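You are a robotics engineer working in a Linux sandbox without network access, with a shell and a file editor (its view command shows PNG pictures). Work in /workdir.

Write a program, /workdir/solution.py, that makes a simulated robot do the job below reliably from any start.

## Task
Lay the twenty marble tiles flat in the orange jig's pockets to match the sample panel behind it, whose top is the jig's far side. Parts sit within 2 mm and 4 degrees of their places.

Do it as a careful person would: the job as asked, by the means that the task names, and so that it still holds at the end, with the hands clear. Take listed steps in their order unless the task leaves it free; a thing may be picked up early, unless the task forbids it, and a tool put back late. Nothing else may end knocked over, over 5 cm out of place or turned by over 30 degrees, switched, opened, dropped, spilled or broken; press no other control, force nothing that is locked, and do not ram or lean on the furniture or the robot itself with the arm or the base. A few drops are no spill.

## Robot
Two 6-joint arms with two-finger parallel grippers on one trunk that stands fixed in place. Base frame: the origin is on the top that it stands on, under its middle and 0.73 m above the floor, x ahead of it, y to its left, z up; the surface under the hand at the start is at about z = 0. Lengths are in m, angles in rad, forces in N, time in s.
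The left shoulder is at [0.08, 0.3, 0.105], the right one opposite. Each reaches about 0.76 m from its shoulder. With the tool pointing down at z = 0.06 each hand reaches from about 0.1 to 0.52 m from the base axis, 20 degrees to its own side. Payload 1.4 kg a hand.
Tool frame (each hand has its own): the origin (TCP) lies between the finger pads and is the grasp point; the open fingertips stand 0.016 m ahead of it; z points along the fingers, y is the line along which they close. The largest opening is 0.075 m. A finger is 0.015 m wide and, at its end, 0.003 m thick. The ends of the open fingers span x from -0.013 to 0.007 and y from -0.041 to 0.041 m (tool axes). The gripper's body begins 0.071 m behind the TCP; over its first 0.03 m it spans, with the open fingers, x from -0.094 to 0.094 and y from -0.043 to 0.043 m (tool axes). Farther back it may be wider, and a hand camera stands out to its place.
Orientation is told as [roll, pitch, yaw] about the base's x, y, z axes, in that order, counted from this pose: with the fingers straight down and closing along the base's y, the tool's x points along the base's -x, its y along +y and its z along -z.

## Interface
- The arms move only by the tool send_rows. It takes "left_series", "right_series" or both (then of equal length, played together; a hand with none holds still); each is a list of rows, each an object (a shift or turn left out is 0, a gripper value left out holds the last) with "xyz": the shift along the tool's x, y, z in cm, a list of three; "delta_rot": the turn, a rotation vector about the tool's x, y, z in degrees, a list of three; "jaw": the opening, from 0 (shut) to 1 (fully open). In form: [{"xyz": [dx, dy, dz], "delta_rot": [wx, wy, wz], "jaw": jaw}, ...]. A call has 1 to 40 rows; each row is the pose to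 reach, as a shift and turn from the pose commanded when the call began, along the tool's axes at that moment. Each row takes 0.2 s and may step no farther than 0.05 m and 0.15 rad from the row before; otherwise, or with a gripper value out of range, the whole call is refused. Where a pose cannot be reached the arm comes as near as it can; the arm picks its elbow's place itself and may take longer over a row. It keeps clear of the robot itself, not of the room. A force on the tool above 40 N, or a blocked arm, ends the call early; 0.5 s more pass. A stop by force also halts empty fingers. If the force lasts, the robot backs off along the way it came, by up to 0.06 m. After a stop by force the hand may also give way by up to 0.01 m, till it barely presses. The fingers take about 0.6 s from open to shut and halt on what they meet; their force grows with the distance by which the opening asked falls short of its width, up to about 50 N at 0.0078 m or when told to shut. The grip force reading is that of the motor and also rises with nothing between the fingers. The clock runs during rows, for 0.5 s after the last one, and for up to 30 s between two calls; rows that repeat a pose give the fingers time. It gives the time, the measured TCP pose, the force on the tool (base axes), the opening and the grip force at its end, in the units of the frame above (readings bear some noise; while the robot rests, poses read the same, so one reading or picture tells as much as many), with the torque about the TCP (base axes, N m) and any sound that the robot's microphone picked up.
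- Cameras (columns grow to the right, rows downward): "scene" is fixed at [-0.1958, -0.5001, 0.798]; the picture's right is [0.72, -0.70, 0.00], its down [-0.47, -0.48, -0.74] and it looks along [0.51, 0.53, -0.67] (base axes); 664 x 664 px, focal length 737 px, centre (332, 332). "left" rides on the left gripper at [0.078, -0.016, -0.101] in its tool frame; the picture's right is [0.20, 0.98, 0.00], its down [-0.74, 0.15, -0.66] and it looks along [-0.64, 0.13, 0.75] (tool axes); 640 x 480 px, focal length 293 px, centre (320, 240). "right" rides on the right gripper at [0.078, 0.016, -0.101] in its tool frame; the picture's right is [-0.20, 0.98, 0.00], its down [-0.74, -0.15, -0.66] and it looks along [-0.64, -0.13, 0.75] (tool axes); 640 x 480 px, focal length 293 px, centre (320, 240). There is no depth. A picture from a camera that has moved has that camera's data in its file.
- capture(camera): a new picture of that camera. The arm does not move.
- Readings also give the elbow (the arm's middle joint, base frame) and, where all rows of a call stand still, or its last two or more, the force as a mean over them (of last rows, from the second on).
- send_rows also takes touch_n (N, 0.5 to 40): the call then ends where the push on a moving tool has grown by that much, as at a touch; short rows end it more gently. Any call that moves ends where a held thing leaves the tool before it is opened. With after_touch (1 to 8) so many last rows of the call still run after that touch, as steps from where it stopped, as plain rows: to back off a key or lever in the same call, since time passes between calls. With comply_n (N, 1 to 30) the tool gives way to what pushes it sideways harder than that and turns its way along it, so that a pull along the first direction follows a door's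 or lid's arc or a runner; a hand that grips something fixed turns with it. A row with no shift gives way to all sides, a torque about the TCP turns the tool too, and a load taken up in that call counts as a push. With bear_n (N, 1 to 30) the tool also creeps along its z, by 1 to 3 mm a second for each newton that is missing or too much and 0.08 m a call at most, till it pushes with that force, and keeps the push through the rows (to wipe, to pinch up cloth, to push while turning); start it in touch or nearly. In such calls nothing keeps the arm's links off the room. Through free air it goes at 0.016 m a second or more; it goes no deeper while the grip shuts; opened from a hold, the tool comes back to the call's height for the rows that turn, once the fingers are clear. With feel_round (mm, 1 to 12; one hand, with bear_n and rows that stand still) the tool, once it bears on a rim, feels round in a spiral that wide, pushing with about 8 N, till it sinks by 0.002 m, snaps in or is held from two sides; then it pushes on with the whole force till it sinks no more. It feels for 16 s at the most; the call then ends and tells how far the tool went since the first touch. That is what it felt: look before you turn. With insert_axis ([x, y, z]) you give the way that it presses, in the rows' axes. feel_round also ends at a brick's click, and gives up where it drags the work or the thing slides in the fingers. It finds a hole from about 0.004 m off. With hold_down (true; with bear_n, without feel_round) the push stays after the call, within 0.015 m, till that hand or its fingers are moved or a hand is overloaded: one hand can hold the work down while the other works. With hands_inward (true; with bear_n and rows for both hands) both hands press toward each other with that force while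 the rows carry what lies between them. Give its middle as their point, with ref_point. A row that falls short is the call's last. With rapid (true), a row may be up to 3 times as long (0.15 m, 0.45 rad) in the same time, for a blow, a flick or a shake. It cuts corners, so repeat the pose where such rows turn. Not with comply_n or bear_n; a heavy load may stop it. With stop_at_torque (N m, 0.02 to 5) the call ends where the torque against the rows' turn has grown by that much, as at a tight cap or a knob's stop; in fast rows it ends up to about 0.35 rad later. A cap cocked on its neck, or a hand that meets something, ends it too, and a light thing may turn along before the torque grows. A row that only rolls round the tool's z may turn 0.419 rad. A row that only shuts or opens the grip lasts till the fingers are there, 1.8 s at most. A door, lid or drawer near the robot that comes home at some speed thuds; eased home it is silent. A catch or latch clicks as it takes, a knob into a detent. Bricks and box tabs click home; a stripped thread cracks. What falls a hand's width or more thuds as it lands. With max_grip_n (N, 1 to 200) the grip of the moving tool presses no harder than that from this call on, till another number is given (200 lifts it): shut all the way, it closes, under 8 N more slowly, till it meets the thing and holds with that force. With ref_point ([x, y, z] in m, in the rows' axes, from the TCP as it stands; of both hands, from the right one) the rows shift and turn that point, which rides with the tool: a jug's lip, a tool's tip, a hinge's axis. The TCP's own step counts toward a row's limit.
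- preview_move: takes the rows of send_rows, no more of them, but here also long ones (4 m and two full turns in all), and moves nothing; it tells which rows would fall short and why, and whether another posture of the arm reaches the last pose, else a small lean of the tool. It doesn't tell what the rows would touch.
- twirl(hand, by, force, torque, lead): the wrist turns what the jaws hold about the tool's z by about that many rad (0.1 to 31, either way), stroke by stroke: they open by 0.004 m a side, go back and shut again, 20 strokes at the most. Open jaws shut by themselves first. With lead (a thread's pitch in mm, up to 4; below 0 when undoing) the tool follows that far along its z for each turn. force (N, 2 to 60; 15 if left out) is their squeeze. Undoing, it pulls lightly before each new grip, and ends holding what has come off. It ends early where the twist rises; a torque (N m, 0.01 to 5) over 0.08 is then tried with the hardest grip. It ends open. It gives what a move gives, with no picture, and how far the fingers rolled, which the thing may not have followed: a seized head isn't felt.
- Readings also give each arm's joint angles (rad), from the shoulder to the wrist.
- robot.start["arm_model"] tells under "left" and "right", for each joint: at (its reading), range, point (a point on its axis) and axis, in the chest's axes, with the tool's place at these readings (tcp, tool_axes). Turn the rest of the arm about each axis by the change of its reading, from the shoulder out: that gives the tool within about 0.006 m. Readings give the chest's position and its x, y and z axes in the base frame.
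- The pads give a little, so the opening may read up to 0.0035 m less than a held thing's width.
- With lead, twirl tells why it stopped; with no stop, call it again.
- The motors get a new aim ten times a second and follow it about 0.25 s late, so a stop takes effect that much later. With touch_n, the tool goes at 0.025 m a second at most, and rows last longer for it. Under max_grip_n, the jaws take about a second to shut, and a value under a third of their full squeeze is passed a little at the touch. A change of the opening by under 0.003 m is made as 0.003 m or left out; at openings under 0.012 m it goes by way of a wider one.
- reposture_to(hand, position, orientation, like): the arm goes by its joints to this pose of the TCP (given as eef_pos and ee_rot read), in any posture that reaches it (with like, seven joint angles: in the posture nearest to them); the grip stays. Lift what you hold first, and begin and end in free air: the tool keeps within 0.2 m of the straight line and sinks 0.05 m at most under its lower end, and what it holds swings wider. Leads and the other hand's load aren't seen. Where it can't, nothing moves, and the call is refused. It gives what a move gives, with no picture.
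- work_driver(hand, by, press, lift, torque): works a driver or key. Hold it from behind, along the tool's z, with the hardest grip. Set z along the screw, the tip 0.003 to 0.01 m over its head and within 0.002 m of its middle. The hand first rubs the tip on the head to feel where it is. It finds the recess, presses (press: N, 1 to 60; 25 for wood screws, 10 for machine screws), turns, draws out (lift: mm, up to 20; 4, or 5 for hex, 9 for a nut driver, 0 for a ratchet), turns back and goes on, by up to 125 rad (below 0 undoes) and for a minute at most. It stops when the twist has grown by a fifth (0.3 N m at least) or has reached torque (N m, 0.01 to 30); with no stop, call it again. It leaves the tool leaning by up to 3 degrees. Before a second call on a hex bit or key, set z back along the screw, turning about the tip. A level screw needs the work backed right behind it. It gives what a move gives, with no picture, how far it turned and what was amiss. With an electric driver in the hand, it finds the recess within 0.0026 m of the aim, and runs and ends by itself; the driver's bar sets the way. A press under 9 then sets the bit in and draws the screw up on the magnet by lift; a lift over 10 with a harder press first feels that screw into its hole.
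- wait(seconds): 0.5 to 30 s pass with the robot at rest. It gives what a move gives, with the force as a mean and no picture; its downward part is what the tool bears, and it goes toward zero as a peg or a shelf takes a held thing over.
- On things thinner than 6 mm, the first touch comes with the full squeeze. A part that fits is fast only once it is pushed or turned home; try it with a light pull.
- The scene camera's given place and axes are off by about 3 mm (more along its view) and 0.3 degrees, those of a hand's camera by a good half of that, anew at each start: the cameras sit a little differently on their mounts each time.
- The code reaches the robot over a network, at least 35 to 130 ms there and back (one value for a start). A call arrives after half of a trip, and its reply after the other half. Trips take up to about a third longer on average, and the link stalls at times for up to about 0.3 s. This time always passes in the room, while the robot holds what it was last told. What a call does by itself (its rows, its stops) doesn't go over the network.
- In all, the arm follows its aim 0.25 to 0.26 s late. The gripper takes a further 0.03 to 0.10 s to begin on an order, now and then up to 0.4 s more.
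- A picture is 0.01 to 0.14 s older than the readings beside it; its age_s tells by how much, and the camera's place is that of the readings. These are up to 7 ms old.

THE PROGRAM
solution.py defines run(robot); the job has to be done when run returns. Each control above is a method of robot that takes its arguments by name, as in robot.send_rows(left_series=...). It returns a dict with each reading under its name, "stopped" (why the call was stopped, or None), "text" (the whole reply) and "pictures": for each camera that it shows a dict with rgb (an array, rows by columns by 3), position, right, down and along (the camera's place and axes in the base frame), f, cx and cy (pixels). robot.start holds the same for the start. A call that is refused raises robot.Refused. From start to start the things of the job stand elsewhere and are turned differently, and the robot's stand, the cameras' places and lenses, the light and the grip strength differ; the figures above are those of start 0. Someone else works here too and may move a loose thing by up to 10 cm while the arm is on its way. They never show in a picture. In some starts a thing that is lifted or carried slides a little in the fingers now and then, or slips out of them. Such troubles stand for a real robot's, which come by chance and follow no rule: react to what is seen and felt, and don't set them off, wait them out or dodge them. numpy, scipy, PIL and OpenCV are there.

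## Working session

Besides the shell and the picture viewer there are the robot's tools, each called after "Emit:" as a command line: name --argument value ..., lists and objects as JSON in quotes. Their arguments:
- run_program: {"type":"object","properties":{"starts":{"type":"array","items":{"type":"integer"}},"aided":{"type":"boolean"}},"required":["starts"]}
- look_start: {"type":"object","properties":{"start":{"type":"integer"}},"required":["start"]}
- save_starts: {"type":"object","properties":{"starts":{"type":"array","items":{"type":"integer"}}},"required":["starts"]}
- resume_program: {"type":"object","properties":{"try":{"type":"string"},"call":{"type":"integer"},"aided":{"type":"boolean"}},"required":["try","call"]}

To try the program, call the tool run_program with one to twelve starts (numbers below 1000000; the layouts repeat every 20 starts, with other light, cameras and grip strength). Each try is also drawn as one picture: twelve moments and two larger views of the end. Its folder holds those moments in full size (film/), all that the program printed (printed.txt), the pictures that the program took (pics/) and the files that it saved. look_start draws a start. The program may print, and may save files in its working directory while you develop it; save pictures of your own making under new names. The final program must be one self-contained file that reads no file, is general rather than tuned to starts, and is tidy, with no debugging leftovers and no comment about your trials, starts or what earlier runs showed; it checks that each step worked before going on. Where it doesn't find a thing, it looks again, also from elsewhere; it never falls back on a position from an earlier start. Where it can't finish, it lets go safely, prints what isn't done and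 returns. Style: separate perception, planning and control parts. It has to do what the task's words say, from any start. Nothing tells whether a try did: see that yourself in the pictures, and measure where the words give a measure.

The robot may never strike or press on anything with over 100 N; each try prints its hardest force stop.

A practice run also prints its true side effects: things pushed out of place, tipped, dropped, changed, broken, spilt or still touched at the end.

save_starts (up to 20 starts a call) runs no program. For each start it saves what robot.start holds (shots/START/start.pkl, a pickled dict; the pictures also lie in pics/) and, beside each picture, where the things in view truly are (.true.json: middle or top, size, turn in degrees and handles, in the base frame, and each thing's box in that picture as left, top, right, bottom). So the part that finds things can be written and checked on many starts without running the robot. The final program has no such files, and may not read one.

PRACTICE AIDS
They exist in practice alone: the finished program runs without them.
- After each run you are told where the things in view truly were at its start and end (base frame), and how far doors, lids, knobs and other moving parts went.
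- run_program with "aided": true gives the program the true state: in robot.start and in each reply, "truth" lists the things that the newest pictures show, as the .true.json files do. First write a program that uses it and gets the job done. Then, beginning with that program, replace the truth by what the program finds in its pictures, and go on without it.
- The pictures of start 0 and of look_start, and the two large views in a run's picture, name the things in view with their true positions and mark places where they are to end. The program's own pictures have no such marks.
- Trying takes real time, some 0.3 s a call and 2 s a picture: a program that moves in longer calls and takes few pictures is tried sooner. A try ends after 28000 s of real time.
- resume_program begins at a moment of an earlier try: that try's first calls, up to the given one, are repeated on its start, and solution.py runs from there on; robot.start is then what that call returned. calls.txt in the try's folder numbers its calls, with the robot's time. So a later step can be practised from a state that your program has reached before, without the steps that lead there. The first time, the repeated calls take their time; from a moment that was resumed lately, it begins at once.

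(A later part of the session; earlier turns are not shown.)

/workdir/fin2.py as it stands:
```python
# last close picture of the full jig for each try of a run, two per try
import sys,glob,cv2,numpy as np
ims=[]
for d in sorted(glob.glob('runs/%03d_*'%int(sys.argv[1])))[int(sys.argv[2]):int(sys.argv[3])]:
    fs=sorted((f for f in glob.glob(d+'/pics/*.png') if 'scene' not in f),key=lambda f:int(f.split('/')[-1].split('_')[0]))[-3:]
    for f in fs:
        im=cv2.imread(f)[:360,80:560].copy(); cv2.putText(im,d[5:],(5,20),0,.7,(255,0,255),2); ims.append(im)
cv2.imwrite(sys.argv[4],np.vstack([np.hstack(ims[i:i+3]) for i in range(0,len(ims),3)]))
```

View /workdir/v/a.png

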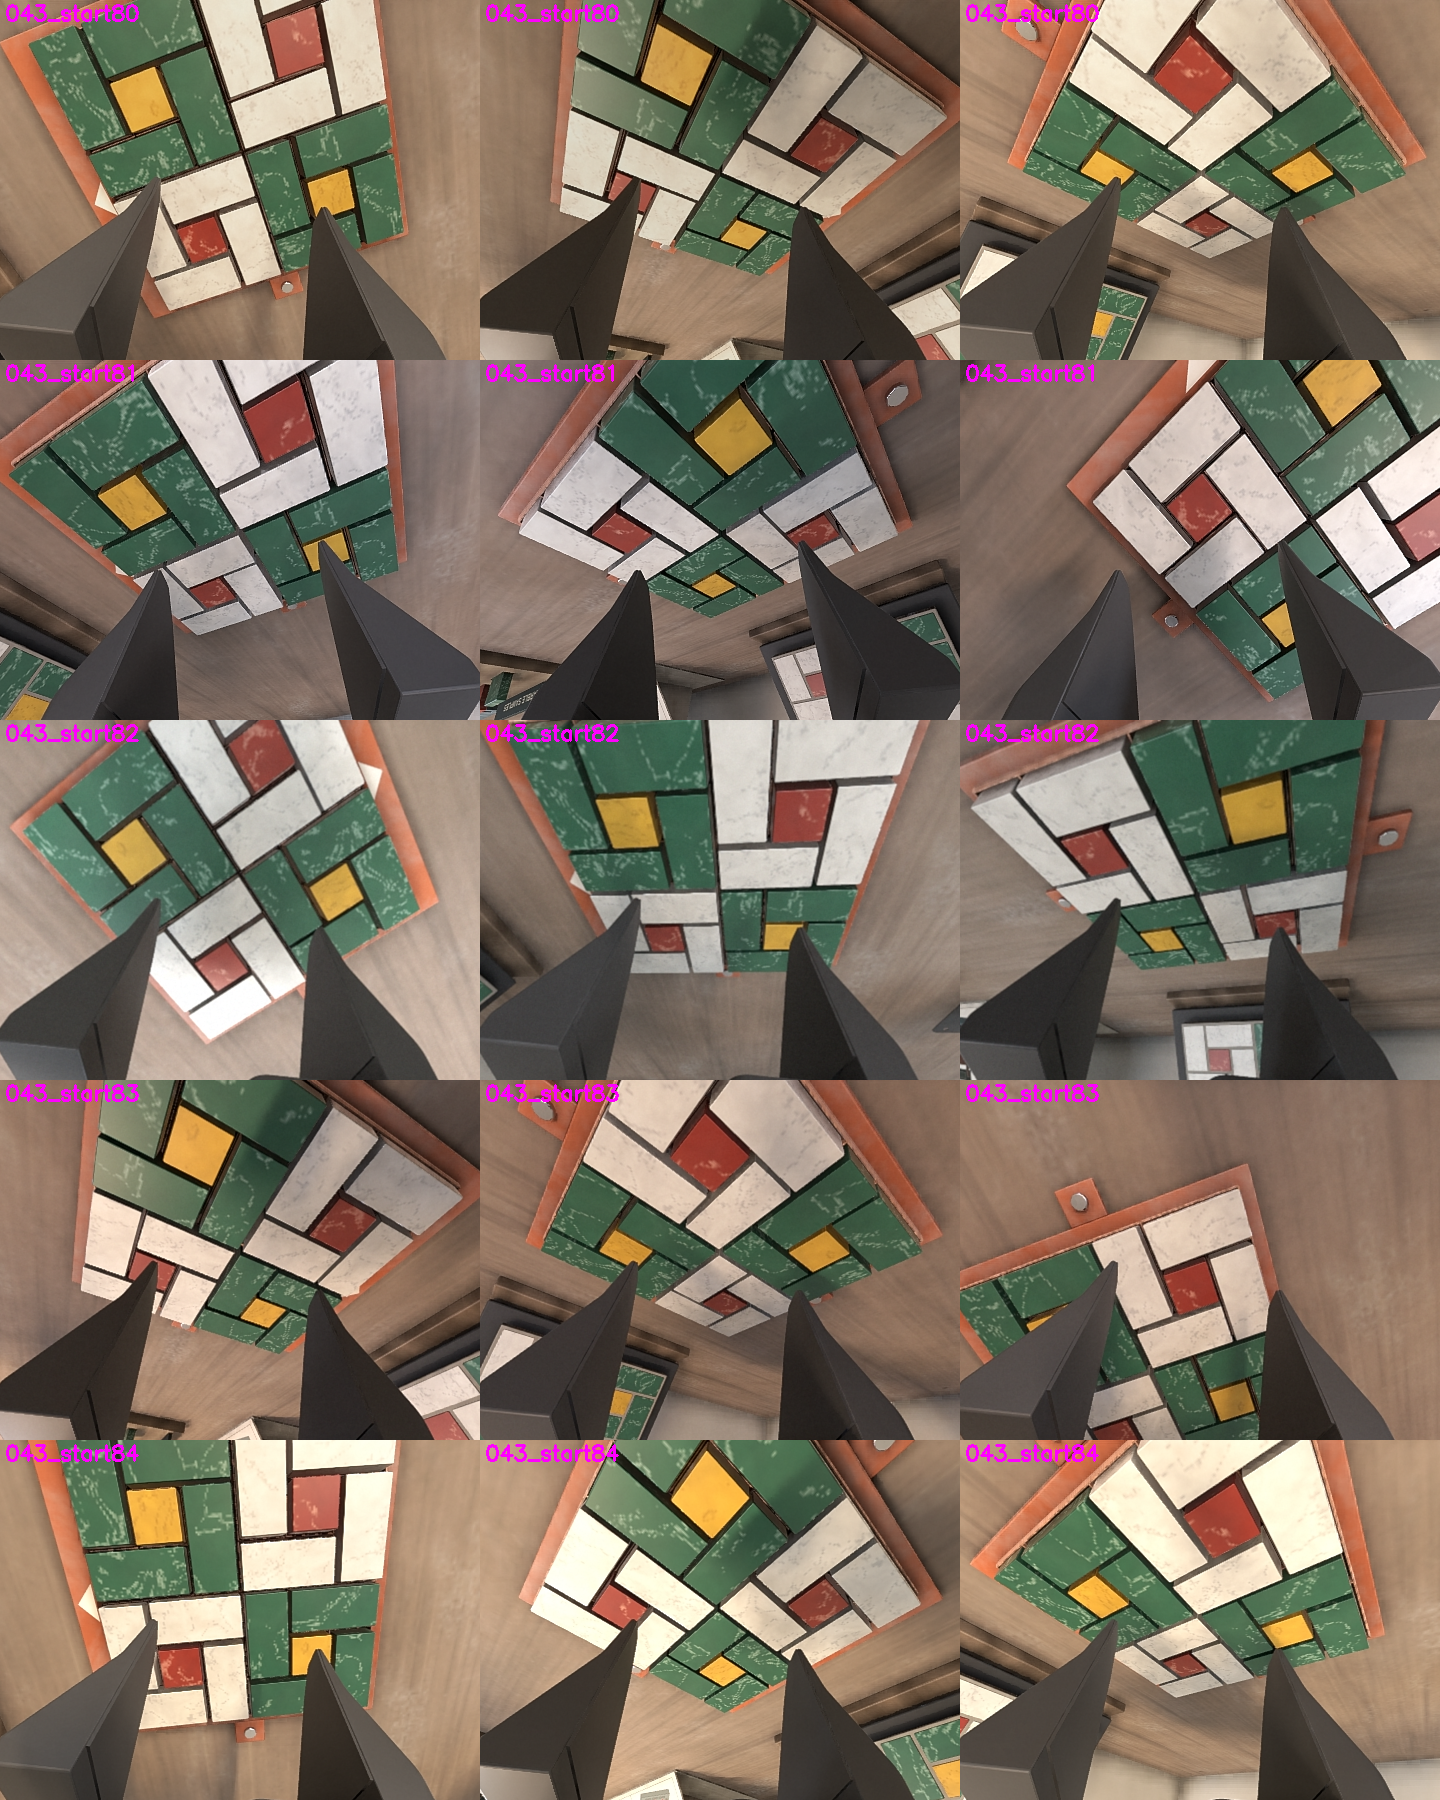

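View /workdir/v/b.png

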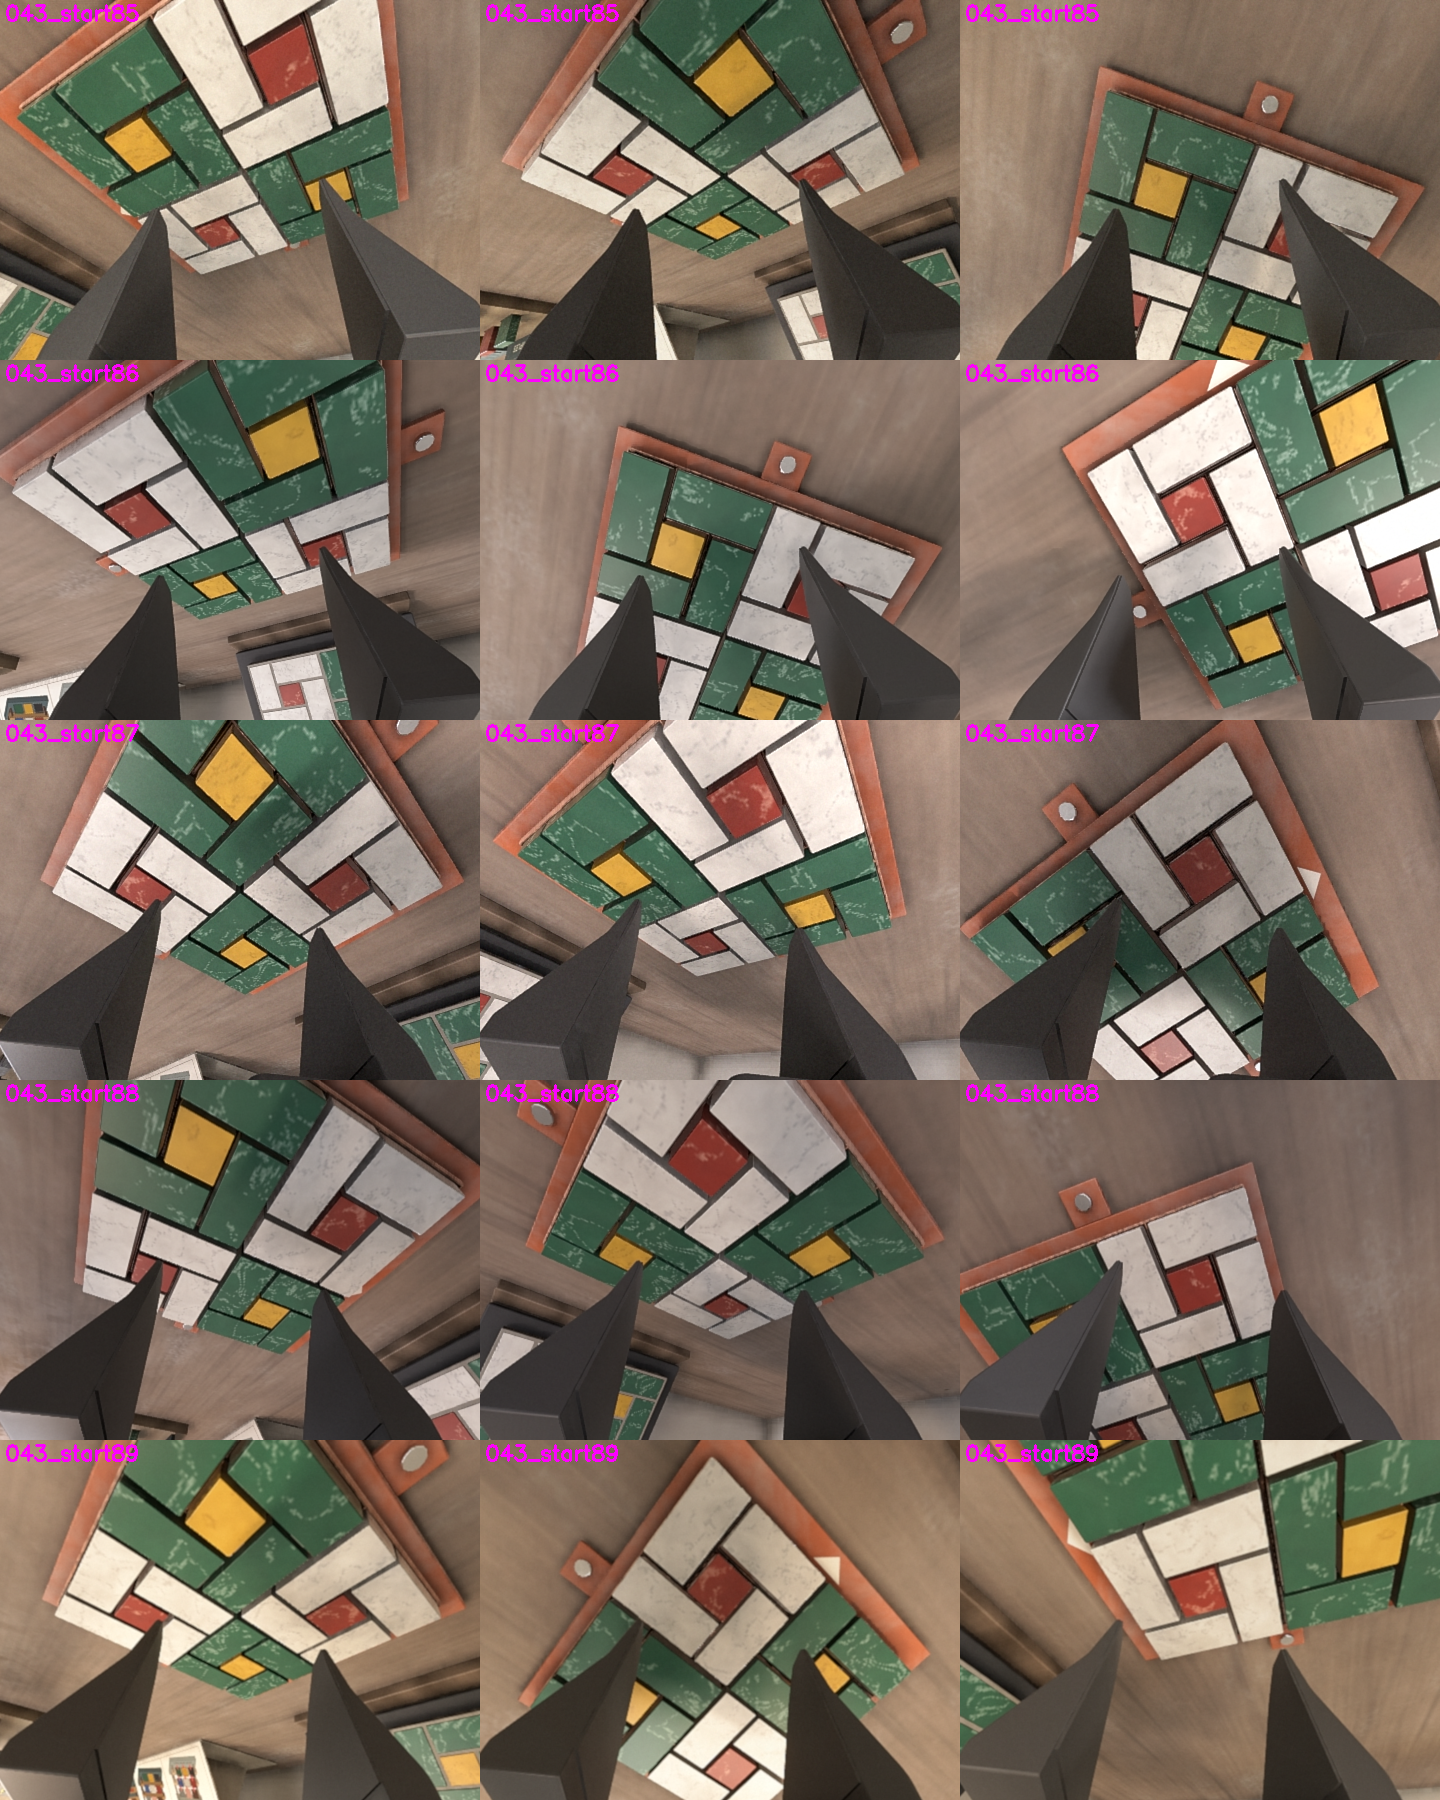

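Emit:
run_program --starts '[90,91,92,93,94,95,256,97,98,99]'

```text
start 90: the program ran to its end; ended at 940 s after 601 calls; force stops 0; side effects: none; picture: runs/044_start90/film.png
truly, at the start (base frame, m): white marble tile middle [0.144, 0.115, 0.008], turned 87.0 degrees; white marble tile middle [0.376, -0.021, 0.008], turned -88.0 degrees; green marble tile middle [0.288, 0.532, 0.008], turned -109.0 degrees; green marble tile middle [0.295, -0.032, 0.008], turned -46.0 degrees; red marble square middle [0.384, 0.667, 0.008], turned -91.0 degrees; white marble tile middle [0.13, 0.397, 0.008], turned -139.0 degrees; yellow marble square middle [0.255, -0.101, 0.008], turned 79.0 degrees; green marble tile middle [0.246, 0.418, 0.008], turned -89.0 degrees; white marble tile middle [0.19, -0.028, 0.008], turned -102.0 degrees; green marble tile middle [0.193, 0.548, 0.008], turned -94.0 degrees; green marble tile middle [0.348, 0.465, 0.008], turned -91.0 degrees; green marble tile middle [0.371, 0.074, 0.008], turned -84.0 degrees; white marble tile middle [0.256, 0.101, 0.008], turned -100.0 degrees; white marble tile middle [0.556, 0.056, 0.008], turned -78.0 degrees; yellow marble square middle [0.513, 0.415, 0.008], turned -163.0 degrees; green marble tile middle [0.295, 0.441, 0.008], turned -93.0 degrees
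truly, at the end (base frame, m): white marble tile middle [0.272, 0.22, 0.016], turned 90.0 degrees; white marble tile middle [0.334, 0.189, 0.016], turned -90.0 degrees; green marble tile middle [0.317, 0.325, 0.016], turned 180.0 degrees; green marble tile middle [0.377, 0.175, 0.016], turned 0.0 degrees; red marble square middle [0.392, 0.295, 0.016], turned -90.0 degrees; white marble tile middle [0.363, 0.31, 0.016], turned -90.0 degrees; yellow marble square middle [0.393, 0.204, 0.016], turned -180.0 degrees; green marble tile middle [0.287, 0.264, 0.016], turned 180.0 degrees; white marble tile middle [0.288, 0.175, 0.016], turned 0.0 degrees; green marble tile middle [0.273, 0.31, 0.016], turned -90.0 degrees; green marble tile middle [0.362, 0.22, 0.016], turned -90.0 degrees; green marble tile middle [0.423, 0.19, 0.016], turned -90.0 degrees; white marble tile middle [0.318, 0.236, 0.016], turned 0.0 degrees; white marble tile middle [0.423, 0.28, 0.016], turned -90.0 degrees; yellow marble square middle [0.303, 0.295, 0.016], turned -180.0 degrees; green marble tile middle [0.333, 0.28, 0.016], turned -90.0 degrees
Setback: a yellow tile isn't where it was
Setback: a yellow tile isn't where it was
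All twenty tiles lie in their pockets.

start 91: the program ran to its end; ended at 1100 s after 686 calls; force stops 0; side effects: none; picture: runs/044_start91/film.png
truly, at the start (base frame, m): white marble tile middle [0.179, 0.138, 0.008], turned -117.0 degrees; white marble tile middle [0.366, -0.072, 0.008], turned -81.0 degrees; green marble tile middle [0.292, 0.542, 0.008], turned -102.0 degrees; green marble tile middle [0.17, 0.006, 0.008], turned -97.0 degrees; red marble square middle [0.186, 0.388, 0.008], turned -78.0 degrees; white marble tile middle [0.144, 0.44, 0.008], turned -176.0 degrees; yellow marble square middle [0.1, -0.079, 0.008], turned -96.0 degrees; green marble tile middle [0.352, 0.559, 0.008], turned -112.0 degrees; white marble tile middle [0.101, 0.019, 0.008], turned -80.0 degrees; green marble tile middle [0.226, 0.479, 0.008], turned 171.0 degrees; green marble tile middle [0.368, 0.443, 0.008], turned -96.0 degrees; green marble tile middle [0.356, 0.074, 0.008], turned -76.0 degrees; white marble tile middle [0.275, 0.038, 0.008], turned -82.0 degrees; white marble tile middle [0.464, -0.018, 0.008], turned -73.0 degrees; yellow marble square middle [0.239, 0.567, 0.008], turned 101.0 degrees; green marble tile middle [0.284, 0.415, 0.008], turned -101.0 degrees
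truly, at the end (base frame, m): white marble tile middle [0.273, 0.221, 0.016], turned -90.0 degrees; white marble tile middle [0.333, 0.19, 0.016], turned -90.0 degrees; green marble tile middle [0.318, 0.325, 0.016], turned 180.0 degrees; green marble tile middle [0.378, 0.175, 0.016], turned 0.0 degrees; red marble square middle [0.302, 0.205, 0.016], turned -90.0 degrees; white marble tile middle [0.363, 0.311, 0.016], turned 90.0 degrees; yellow marble square middle [0.393, 0.204, 0.016], turned -90.0 degrees; green marble tile middle [0.332, 0.28, 0.016], turned -90.0 degrees; white marble tile middle [0.287, 0.175, 0.016], turned 0.0 degrees; green marble tile middle [0.273, 0.31, 0.016], turned 90.0 degrees; green marble tile middle [0.364, 0.22, 0.016], turned -90.0 degrees; green marble tile middle [0.424, 0.19, 0.016], turned -90.0 degrees; white marble tile middle [0.318, 0.235, 0.016], turned 180.0 degrees; white marble tile middle [0.378, 0.265, 0.016], turned 0.0 degrees; yellow marble square middle [0.302, 0.295, 0.016], turned 90.0 degrees; green marble tile middle [0.288, 0.265, 0.016], turned 180.0 degrees
Setback: a green tile isn't where it was
Setback: a white tile slipped out of the fingers
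Setback: a green tile slipped out of the fingers
Setback: the tile has slid too far in the fingers to be laid
All twenty tiles lie in their pockets.

start 92: the program ran to its end; ended at 1099 s after 651 calls; force stops 0; side effects: none; picture: runs/044_start92/film.png
truly, at the start (base frame, m): white marble tile middle [0.177, -0.055, 0.008], turned -102.0 degrees; white marble tile middle [0.354, -0.149, 0.008], turned -106.0 degrees; green marble tile middle [0.345, 0.484, 0.008], turned -84.0 degrees; red marble square middle [0.188, 0.369, 0.008], turned -130.0 degrees; white marble tile middle [0.177, 0.275, 0.008], turned -179.0 degrees; yellow marble square middle [0.453, 0.008, 0.008], turned -41.0 degrees; green marble tile middle [0.322, 0.42, 0.008], turned 7.0 degrees; white marble tile middle [0.223, -0.166, 0.008], turned -114.0 degrees; green marble tile middle [0.232, 0.468, 0.008], turned -104.0 degrees; green marble tile middle [0.246, 0.343, 0.008], turned -81.0 degrees; green marble tile middle [0.369, -0.031, 0.008], turned -84.0 degrees; white marble tile middle [0.159, 0.062, 0.008], turned 107.0 degrees; white marble tile middle [0.446, -0.169, 0.008], turned -91.0 degrees; yellow marble square middle [0.493, 0.243, 0.008], turned 148.0 degrees; green marble tile middle [0.378, 0.339, 0.008], turned -82.0 degrees; red marble square middle [0.151, 0.152, 0.008], turned 50.0 degrees
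truly, at the end (base frame, m): white marble tile middle [0.288, 0.075, 0.016], turned 0.0 degrees; white marble tile middle [0.318, 0.134, 0.016], turned 0.0 degrees; green marble tile middle [0.318, 0.225, 0.016], turned 180.0 degrees; green marble tile middle [0.423, 0.09, 0.016], turned -90.0 degrees; red marble square middle [0.393, 0.196, 0.016], turned 180.0 degrees; white marble tile middle [0.363, 0.21, 0.016], turned -90.0 degrees; yellow marble square middle [0.394, 0.105, 0.016], turned -90.0 degrees; green marble tile middle [0.333, 0.18, 0.016], turned 91.0 degrees; white marble tile middle [0.378, 0.165, 0.016], turned 0.0 degrees; green marble tile middle [0.273, 0.21, 0.016], turned -90.0 degrees; green marble tile middle [0.288, 0.165, 0.016], turned 180.0 degrees; green marble tile middle [0.379, 0.075, 0.016], turned -180.0 degrees; white marble tile middle [0.273, 0.119, 0.016], turned -90.0 degrees; white marble tile middle [0.333, 0.09, 0.016], turned -90.0 degrees; yellow marble square middle [0.303, 0.195, 0.016], turned -180.0 degrees; green marble tile middle [0.363, 0.119, 0.016], turned 90.0 degrees
Setback: a red tile slipped out of the fingers
All twenty tiles lie in their pockets.

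start 93: the program ran to its end; ended at 1022 s after 616 calls; force stops 0; side effects: none; picture: runs/044_start93/film.png
truly, at the start (base frame, m): white marble tile middle [0.188, -0.151, 0.008], turned -96.0 degrees; white marble tile middle [0.348, -0.224, 0.008], turned 98.0 degrees; green marble tile middle [0.171, 0.196, 0.008], turned 63.0 degrees; green marble tile middle [0.291, -0.25, 0.008], turned -96.0 degrees; red marble square middle [0.519, 0.318, 0.008], turned -17.0 degrees; white marble tile middle [0.231, 0.228, 0.008], turned -86.0 degrees; yellow marble square middle [0.236, -0.276, 0.008], turned -174.0 degrees; green marble tile middle [0.302, 0.349, 0.008], turned 14.0 degrees; white marble tile middle [0.124, -0.186, 0.008], turned -100.0 degrees; green marble tile middle [0.204, 0.342, 0.008], turned -93.0 degrees; green marble tile middle [0.486, 0.222, 0.008], turned -73.0 degrees; green marble tile middle [0.364, -0.145, 0.008], turned -114.0 degrees; white marble tile middle [0.296, -0.117, 0.008], turned -102.0 degrees; white marble tile middle [0.507, -0.146, 0.008], turned -104.0 degrees; yellow marble square middle [0.5, 0.062, 0.008], turned -60.0 degrees; green marble tile middle [0.331, 0.293, 0.008], turned -13.0 degrees
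truly, at the end (base frame, m): white marble tile middle [0.379, 0.065, 0.016], turned 0.0 degrees; white marble tile middle [0.288, -0.026, 0.016], turned -180.0 degrees; green marble tile middle [0.288, 0.065, 0.016], turned -180.0 degrees; green marble tile middle [0.423, -0.011, 0.016], turned -90.0 degrees; red marble square middle [0.393, 0.095, 0.016], turned -1.0 degrees; white marble tile middle [0.364, 0.11, 0.016], turned 90.0 degrees; yellow marble square middle [0.393, 0.004, 0.016], turned -90.0 degrees; green marble tile middle [0.319, 0.126, 0.016], turned 0.0 degrees; white marble tile middle [0.273, 0.02, 0.016], turned 90.0 degrees; green marble tile middle [0.273, 0.111, 0.016], turned 90.0 degrees; green marble tile middle [0.408, 0.036, 0.016], turned -180.0 degrees; green marble tile middle [0.378, -0.026, 0.016], turned 180.0 degrees; white marble tile middle [0.423, 0.08, 0.016], turned -90.0 degrees; white marble tile middle [0.317, 0.035, 0.016], turned 0.0 degrees; yellow marble square middle [0.303, 0.096, 0.016], turned -90.0 degrees; green marble tile middle [0.333, 0.08, 0.016], turned 90.0 degrees
Setback: a green tile slipped out of the fingers
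Setback: a green tile slipped out of the fingers
Setback: a white tile isn't where it was
Setback: a green tile slipped out of the fingers
Setback: there is no room to take a white tile this way
All twenty tiles lie in their pockets.

start 94: the program ran to its end; ended at 1111 s after 666 calls; force stops 0; side effects: none; picture: runs/044_start94/film.png
truly, at the start (base frame, m): white marble tile middle [0.233, -0.232, 0.008], turned -57.0 degrees; white marble tile middle [0.373, -0.361, 0.008], turned -93.0 degrees; green marble tile middle [0.182, 0.232, 0.008], turned -87.0 degrees; green marble tile middle [0.294, -0.337, 0.008], turned -88.0 degrees; red marble square middle [0.584, 0.258, 0.008], turned 69.0 degrees; white marble tile middle [0.236, 0.112, 0.008], turned 109.0 degrees; yellow marble square middle [0.476, -0.194, 0.008], turned 62.0 degrees; green marble tile middle [0.296, 0.265, 0.008], turned -90.0 degrees; green marble tile middle [0.244, 0.254, 0.008], turned -70.0 degrees; green marble tile middle [0.384, 0.177, 0.008], turned -94.0 degrees; green marble tile middle [0.355, -0.261, 0.008], turned -84.0 degrees; white marble tile middle [0.302, -0.238, 0.008], turned -96.0 degrees; white marble tile middle [0.573, -0.227, 0.008], turned 157.0 degrees; yellow marble square middle [0.178, 0.003, 0.008], turned -25.0 degrees; green marble tile middle [0.3, 0.132, 0.008], turned -85.0 degrees; red marble square middle [0.518, -0.063, 0.008], turned -134.0 degrees
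truly, at the end (base frame, m): white marble tile middle [0.273, -0.079, 0.016], turned -90.0 degrees; white marble tile middle [0.334, -0.11, 0.016], turned -90.0 degrees; green marble tile middle [0.288, -0.034, 0.016], turned 0.0 degrees; green marble tile middle [0.378, -0.126, 0.016], turned 0.0 degrees; red marble square middle [0.303, -0.094, 0.016], turned 0.0 degrees; white marble tile middle [0.363, 0.01, 0.016], turned 90.0 degrees; yellow marble square middle [0.393, -0.095, 0.016], turned 90.0 degrees; green marble tile middle [0.317, 0.025, 0.016], turned 180.0 degrees; green marble tile middle [0.273, 0.011, 0.016], turned -90.0 degrees; green marble tile middle [0.333, -0.019, 0.016], turned -90.0 degrees; green marble tile middle [0.423, -0.111, 0.016], turned 90.0 degrees; white marble tile middle [0.318, -0.064, 0.016], turned 0.0 degrees; white marble tile middle [0.424, -0.02, 0.016], turned -90.0 degrees; yellow marble square middle [0.303, -0.004, 0.016], turned 0.0 degrees; green marble tile middle [0.408, -0.065, 0.016], turned -180.0 degrees; red marble square middle [0.392, -0.005, 0.016], turned -180.0 degrees
Setback: a white tile isn't where it was
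Setback: there is no room to take a white tile this way
Setback: the tile has slid too far in the fingers to be laid
Setback: the right hand fell short
All twenty tiles lie in their pockets.

start 95: the program ran to its end; ended at 994 s after 600 calls; force stops 0; side effects: none; picture: runs/044_start95/film.png
truly, at the start (base frame, m): white marble tile middle [0.168, -0.124, 0.008], turned -67.0 degrees; white marble tile middle [0.376, -0.219, 0.008], turned -98.0 degrees; green marble tile middle [0.318, 0.355, 0.008], turned -93.0 degrees; green marble tile middle [0.295, -0.23, 0.008], turned -62.0 degrees; red marble square middle [0.29, 0.201, 0.008], turned 166.0 degrees; white marble tile middle [0.24, 0.237, 0.008], turned -91.0 degrees; yellow marble square middle [0.438, -0.075, 0.008], turned 129.0 degrees; green marble tile middle [0.372, 0.36, 0.008], turned -93.0 degrees; white marble tile middle [0.227, -0.166, 0.008], turned -92.0 degrees; green marble tile middle [0.25, 0.368, 0.008], turned -113.0 degrees; green marble tile middle [0.49, 0.228, 0.008], turned -105.0 degrees; green marble tile middle [0.376, -0.118, 0.008], turned -75.0 degrees; white marble tile middle [0.174, -0.006, 0.008], turned -59.0 degrees; white marble tile middle [0.432, -0.221, 0.008], turned -74.0 degrees; yellow marble square middle [0.509, 0.426, 0.008], turned 158.0 degrees; green marble tile middle [0.329, 0.263, 0.008], turned -102.0 degrees
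truly, at the end (base frame, m): white marble tile middle [0.288, -0.025, 0.016], turned 180.0 degrees; white marble tile middle [0.318, 0.035, 0.016], turned 179.0 degrees; green marble tile middle [0.318, 0.125, 0.016], turned 180.0 degrees; green marble tile middle [0.379, -0.025, 0.016], turned 0.0 degrees; red marble square middle [0.394, 0.095, 0.016], turned 90.0 degrees; white marble tile middle [0.362, 0.11, 0.016], turned 90.0 degrees; yellow marble square middle [0.393, 0.004, 0.016], turned 90.0 degrees; green marble tile middle [0.332, 0.08, 0.016], turned 90.0 degrees; white marble tile middle [0.332, -0.01, 0.016], turned -90.0 degrees; green marble tile middle [0.272, 0.11, 0.016], turned 90.0 degrees; green marble tile middle [0.409, 0.034, 0.016], turned 180.0 degrees; green marble tile middle [0.423, -0.011, 0.016], turned -90.0 degrees; white marble tile middle [0.272, 0.02, 0.016], turned 90.0 degrees; white marble tile middle [0.424, 0.08, 0.016], turned 90.0 degrees; yellow marble square middle [0.303, 0.094, 0.016], turned 90.0 degrees; green marble tile middle [0.288, 0.066, 0.016], turned -180.0 degrees
All twenty tiles lie in their pockets.

start 256: the program ran to its end; ended at 1117 s after 634 calls; force stops 0; side effects: none; picture: runs/044_start256/film.png
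truly, at the start (base frame, m): white marble tile middle [0.144, -0.053, 0.008], turned -100.0 degrees; white marble tile middle [0.36, -0.244, 0.008], turned -100.0 degrees; green marble tile middle [0.306, 0.333, 0.008], turned -104.0 degrees; green marble tile middle [0.206, -0.135, 0.008], turned -72.0 degrees; red marble square middle [0.388, 0.423, 0.008], turned 77.0 degrees; white marble tile middle [0.249, 0.258, 0.008], turned -89.0 degrees; yellow marble square middle [0.676, -0.118, 0.008], turned -75.0 degrees; green marble tile middle [0.384, 0.357, 0.008], turned -88.0 degrees; white marble tile middle [0.285, -0.283, 0.008], turned -92.0 degrees; green marble tile middle [0.154, 0.316, 0.008], turned -65.0 degrees; green marble tile middle [0.348, 0.236, 0.008], turned -99.0 degrees; green marble tile middle [0.378, -0.138, 0.008], turned -89.0 degrees; white marble tile middle [0.323, -0.135, 0.008], turned -105.0 degrees; white marble tile middle [0.494, -0.157, 0.008], turned -37.0 degrees; yellow marble square middle [0.273, 0.431, 0.008], turned 175.0 degrees; green marble tile middle [0.196, 0.162, 0.008], turned -114.0 degrees
truly, at the end (base frame, m): white marble tile middle [0.378, 0.065, 0.016], turned 0.0 degrees; white marble tile middle [0.288, -0.025, 0.016], turned -180.0 degrees; green marble tile middle [0.272, 0.111, 0.016], turned -90.0 degrees; green marble tile middle [0.362, 0.02, 0.016], turned -90.0 degrees; red marble square middle [0.392, 0.095, 0.016], turned 0.0 degrees; white marble tile middle [0.362, 0.11, 0.016], turned -90.0 degrees; yellow marble square middle [0.394, 0.005, 0.016], turned -90.0 degrees; green marble tile middle [0.318, 0.125, 0.016], turned -180.0 degrees; white marble tile middle [0.333,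 -0.01, 0.016], turned -89.0 degrees; green marble tile middle [0.423, -0.011, 0.016], turned 90.0 degrees; green marble tile middle [0.334, 0.08, 0.016], turned 90.0 degrees; green marble tile middle [0.378, -0.025, 0.016], turned 0.0 degrees; white marble tile middle [0.273, 0.02, 0.016], turned -90.0 degrees; white marble tile middle [0.317, 0.035, 0.016], turned 0.0 degrees; yellow marble square middle [0.303, 0.095, 0.016], turned 90.0 degrees; green marble tile middle [0.288, 0.065, 0.016], turned -180.0 degrees
Setback: the fingers didn't get hold of a white tile
Setback: a green tile isn't where it was
All twenty tiles lie in their pockets.

start 97: the program ran to its end; ended at 1319 s after 714 calls; force stops 0; side effects: none; picture: runs/044_start97/film.png
truly, at the start (base frame, m): white marble tile middle [0.214, -0.097, 0.008], turned -64.0 degrees; white marble tile middle [0.357, -0.275, 0.008], turned -98.0 degrees; green marble tile middle [0.289, 0.292, 0.008], turned -89.0 degrees; green marble tile middle [0.306, -0.316, 0.008], turned -90.0 degrees; red marble square middle [0.303, 0.361, 0.008], turned -20.0 degrees; white marble tile middle [0.158, 0.116, 0.008], turned -164.0 degrees; yellow marble square middle [0.589, -0.186, 0.008], turned 89.0 degrees; green marble tile middle [0.236, 0.187, 0.008], turned 69.0 degrees; white marble tile middle [0.093, -0.153, 0.008], turned -117.0 degrees; green marble tile middle [0.138, 0.203, 0.008], turned -107.0 degrees; green marble tile middle [0.345, 0.208, 0.008], turned -90.0 degrees; green marble tile middle [0.367, -0.189, 0.008], turned -83.0 degrees; white marble tile middle [0.276, -0.16, 0.008], turned -89.0 degrees; white marble tile middle [0.473, -0.3, 0.008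], turned -91.0 degrees; yellow marble square middle [0.506, -0.003, 0.008], turned 18.0 degrees; green marble tile middle [0.299, 0.153, 0.008], turned -85.0 degrees
truly, at the end (base frame, m): white marble tile middle [0.423, 0.031, 0.016], turned 90.0 degrees; white marble tile middle [0.273, -0.029, 0.016], turned -90.0 degrees; green marble tile middle [0.318, 0.076, 0.016], turned 180.0 degrees; green marble tile middle [0.378, -0.076, 0.016], turned 180.0 degrees; red marble square middle [0.393, 0.045, 0.016], turned 180.0 degrees; white marble tile middle [0.363, 0.061, 0.016], turned 90.0 degrees; yellow marble square middle [0.393, -0.045, 0.016], turned 90.0 degrees; green marble tile middle [0.288, 0.014, 0.016], turned 0.0 degrees; white marble tile middle [0.288, -0.076, 0.016], turned 180.0 degrees; green marble tile middle [0.273, 0.061, 0.016], turned -90.0 degrees; green marble tile middle [0.333, 0.03, 0.016], turned 90.0 degrees; green marble tile middle [0.424, -0.06, 0.016], turned 90.0 degrees; white marble tile middle [0.318, -0.015, 0.016], turned 180.0 degrees; white marble tile middle [0.333, -0.061, 0.016], turned -90.0 degrees; yellow marble square middle [0.303, 0.045, 0.016], turned 0.0 degrees; green marble tile middle [0.409, -0.014, 0.016], turned 180.0 degrees
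Setback: a red tile isn't where it was
Setback: a red tile slipped out of the fingers
Setback: a green tile slipped out of the fingers
Setback: a green tile isn't where it was
Setback: a green tile isn't where it was
All twenty tiles lie in their pockets.

start 98: the program ran to its end; ended at 977 s after 598 calls; force stops 0; side effects: none; picture: runs/044_start98/film.png
truly, at the start (base frame, m): white marble tile middle [0.196, -0.07, 0.008], turned -90.0 degrees; white marble tile middle [0.373, -0.238, 0.008], turned -74.0 degrees; green marble tile middle [0.285, 0.366, 0.008], turned -100.0 degrees; green marble tile middle [0.302, -0.247, 0.008], turned -6.0 degrees; red marble square middle [0.485, 0.354, 0.008], turned -85.0 degrees; white marble tile middle [0.178, 0.204, 0.008], turned -66.0 degrees; yellow marble square middle [0.448, -0.078, 0.008], turned 25.0 degrees; green marble tile middle [0.337, 0.35, 0.008], turned -96.0 degrees; white marble tile middle [0.122, -0.164, 0.008], turned 136.0 degrees; green marble tile middle [0.222, 0.344, 0.008], turned -116.0 degrees; green marble tile middle [0.345, 0.231, 0.008], turned -100.0 degrees; green marble tile middle [0.373, -0.147, 0.008], turned -100.0 degrees; white marble tile middle [0.275, -0.091, 0.008], turned -163.0 degrees; white marble tile middle [0.439, -0.256, 0.008], turned -78.0 degrees; yellow marble square middle [0.483, 0.194, 0.008], turned -48.0 degrees; green marble tile middle [0.231, 0.228, 0.008], turned -92.0 degrees
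truly, at the end (base frame, m): white marble tile middle [0.378, 0.066, 0.016], turned 0.0 degrees; white marble tile middle [0.288, -0.026, 0.016], turned 180.0 degrees; green marble tile middle [0.318, 0.126, 0.016], turned 180.0 degrees; green marble tile middle [0.378, -0.026, 0.016], turned 0.0 degrees; red marble square middle [0.393, 0.095, 0.016], turned 180.0 degrees; white marble tile middle [0.363, 0.11, 0.016], turned -90.0 degrees; yellow marble square middle [0.393, 0.005, 0.016], turned 0.0 degrees; green marble tile middle [0.364, 0.02, 0.016], turned 90.0 degrees; white marble tile middle [0.274, 0.02, 0.016], turned 90.0 degrees; green marble tile middle [0.273, 0.111, 0.016], turned 90.0 degrees; green marble tile middle [0.333, 0.081, 0.016], turned 90.0 degrees; green marble tile middle [0.423, -0.011, 0.016], turned -90.0 degrees; white marble tile middle [0.423, 0.081, 0.016], turned -90.0 degrees; white marble tile middle [0.333, -0.01, 0.016], turned -90.0 degrees; yellow marble square middle [0.303, 0.096, 0.016], turned -90.0 degrees; green marble tile middle [0.288, 0.066, 0.016], turned 180.0 degrees
Setback: a green tile slipped out of the fingers
Setback: a green tile slipped out of the fingers
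Setback: a yellow tile slipped out of the fingers
Setback: a green tile slipped out of the fingers
All twenty tiles lie in their pockets.

start 99: the program ran to its end; ended at 1004 s after 601 calls; force stops 0; side effects: none; picture: runs/044_start99/film.png
truly, at the start (base frame, m): white marble tile middle [0.185, 0.098, 0.008], turned -118.0 degrees; white marble tile middle [0.358, -0.119, 0.008], turned 117.0 degrees; green marble tile middle [0.282, 0.423, 0.008], turned -79.0 degrees; green marble tile middle [0.23, -0.047, 0.008], turned -67.0 degrees; red marble square middle [0.457, 0.567, 0.008], turned -9.0 degrees; white marble tile middle [0.22, 0.339, 0.008], turned -93.0 degrees; yellow marble square middle [0.59, -0.018, 0.008], turned 175.0 degrees; green marble tile middle [0.347, 0.473, 0.008], turned 175.0 degrees; white marble tile middle [0.189, -0.154, 0.008], turned -93.0 degrees; green marble tile middle [0.215, 0.47, 0.008], turned -112.0 degrees; green marble tile middle [0.367, 0.331, 0.008], turned -65.0 degrees; green marble tile middle [0.377, -0.02, 0.008], turned -99.0 degrees; white marble tile middle [0.301, -0.08, 0.008], turned -96.0 degrees; white marble tile middle [0.503, -0.073, 0.008], turned -53.0 degrees; yellow marble square middle [0.493, 0.165, 0.008], turned -90.0 degrees; green marble tile middle [0.303, 0.318, 0.008], turned -73.0 degrees
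truly, at the end (base frame, m): white marble tile middle [0.378, 0.165, 0.016], turned 0.0 degrees; white marble tile middle [0.272, 0.12, 0.016], turned -90.0 degrees; green marble tile middle [0.332, 0.18, 0.016], turned -90.0 degrees; green marble tile middle [0.362, 0.12, 0.016], turned 90.0 degrees; red marble square middle [0.393, 0.195, 0.016], turned -180.0 degrees; white marble tile middle [0.362, 0.21, 0.016], turned -90.0 degrees; yellow marble square middle [0.393, 0.105, 0.016], turned -91.0 degrees; green marble tile middle [0.317, 0.225, 0.016], turned 180.0 degrees; white marble tile middle [0.317, 0.135, 0.016], turned 0.0 degrees; green marble tile middle [0.272, 0.209, 0.016], turned -90.0 degrees; green marble tile middle [0.408, 0.135, 0.016], turned 180.0 degrees; green marble tile middle [0.424, 0.09, 0.016], turned -90.0 degrees; white marble tile middle [0.424, 0.18, 0.016], turned -90.0 degrees; white marble tile middle [0.332, 0.09, 0.016], turned -90.0 degrees; yellow marble square middle [0.304, 0.195, 0.016], turned 180.0 degrees; green marble tile middle [0.288, 0.166, 0.016], turned 180.0 degrees
Setback: the held tile can't be made out
All twenty tiles lie in their pockets.
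```

```bash
cd /workdir && python fin2.py 44 0 5 v/a.png; python fin2.py 44 5 10 v/b.png; cmp solution.py v/final_043.py && echo same
```

```text
same
```

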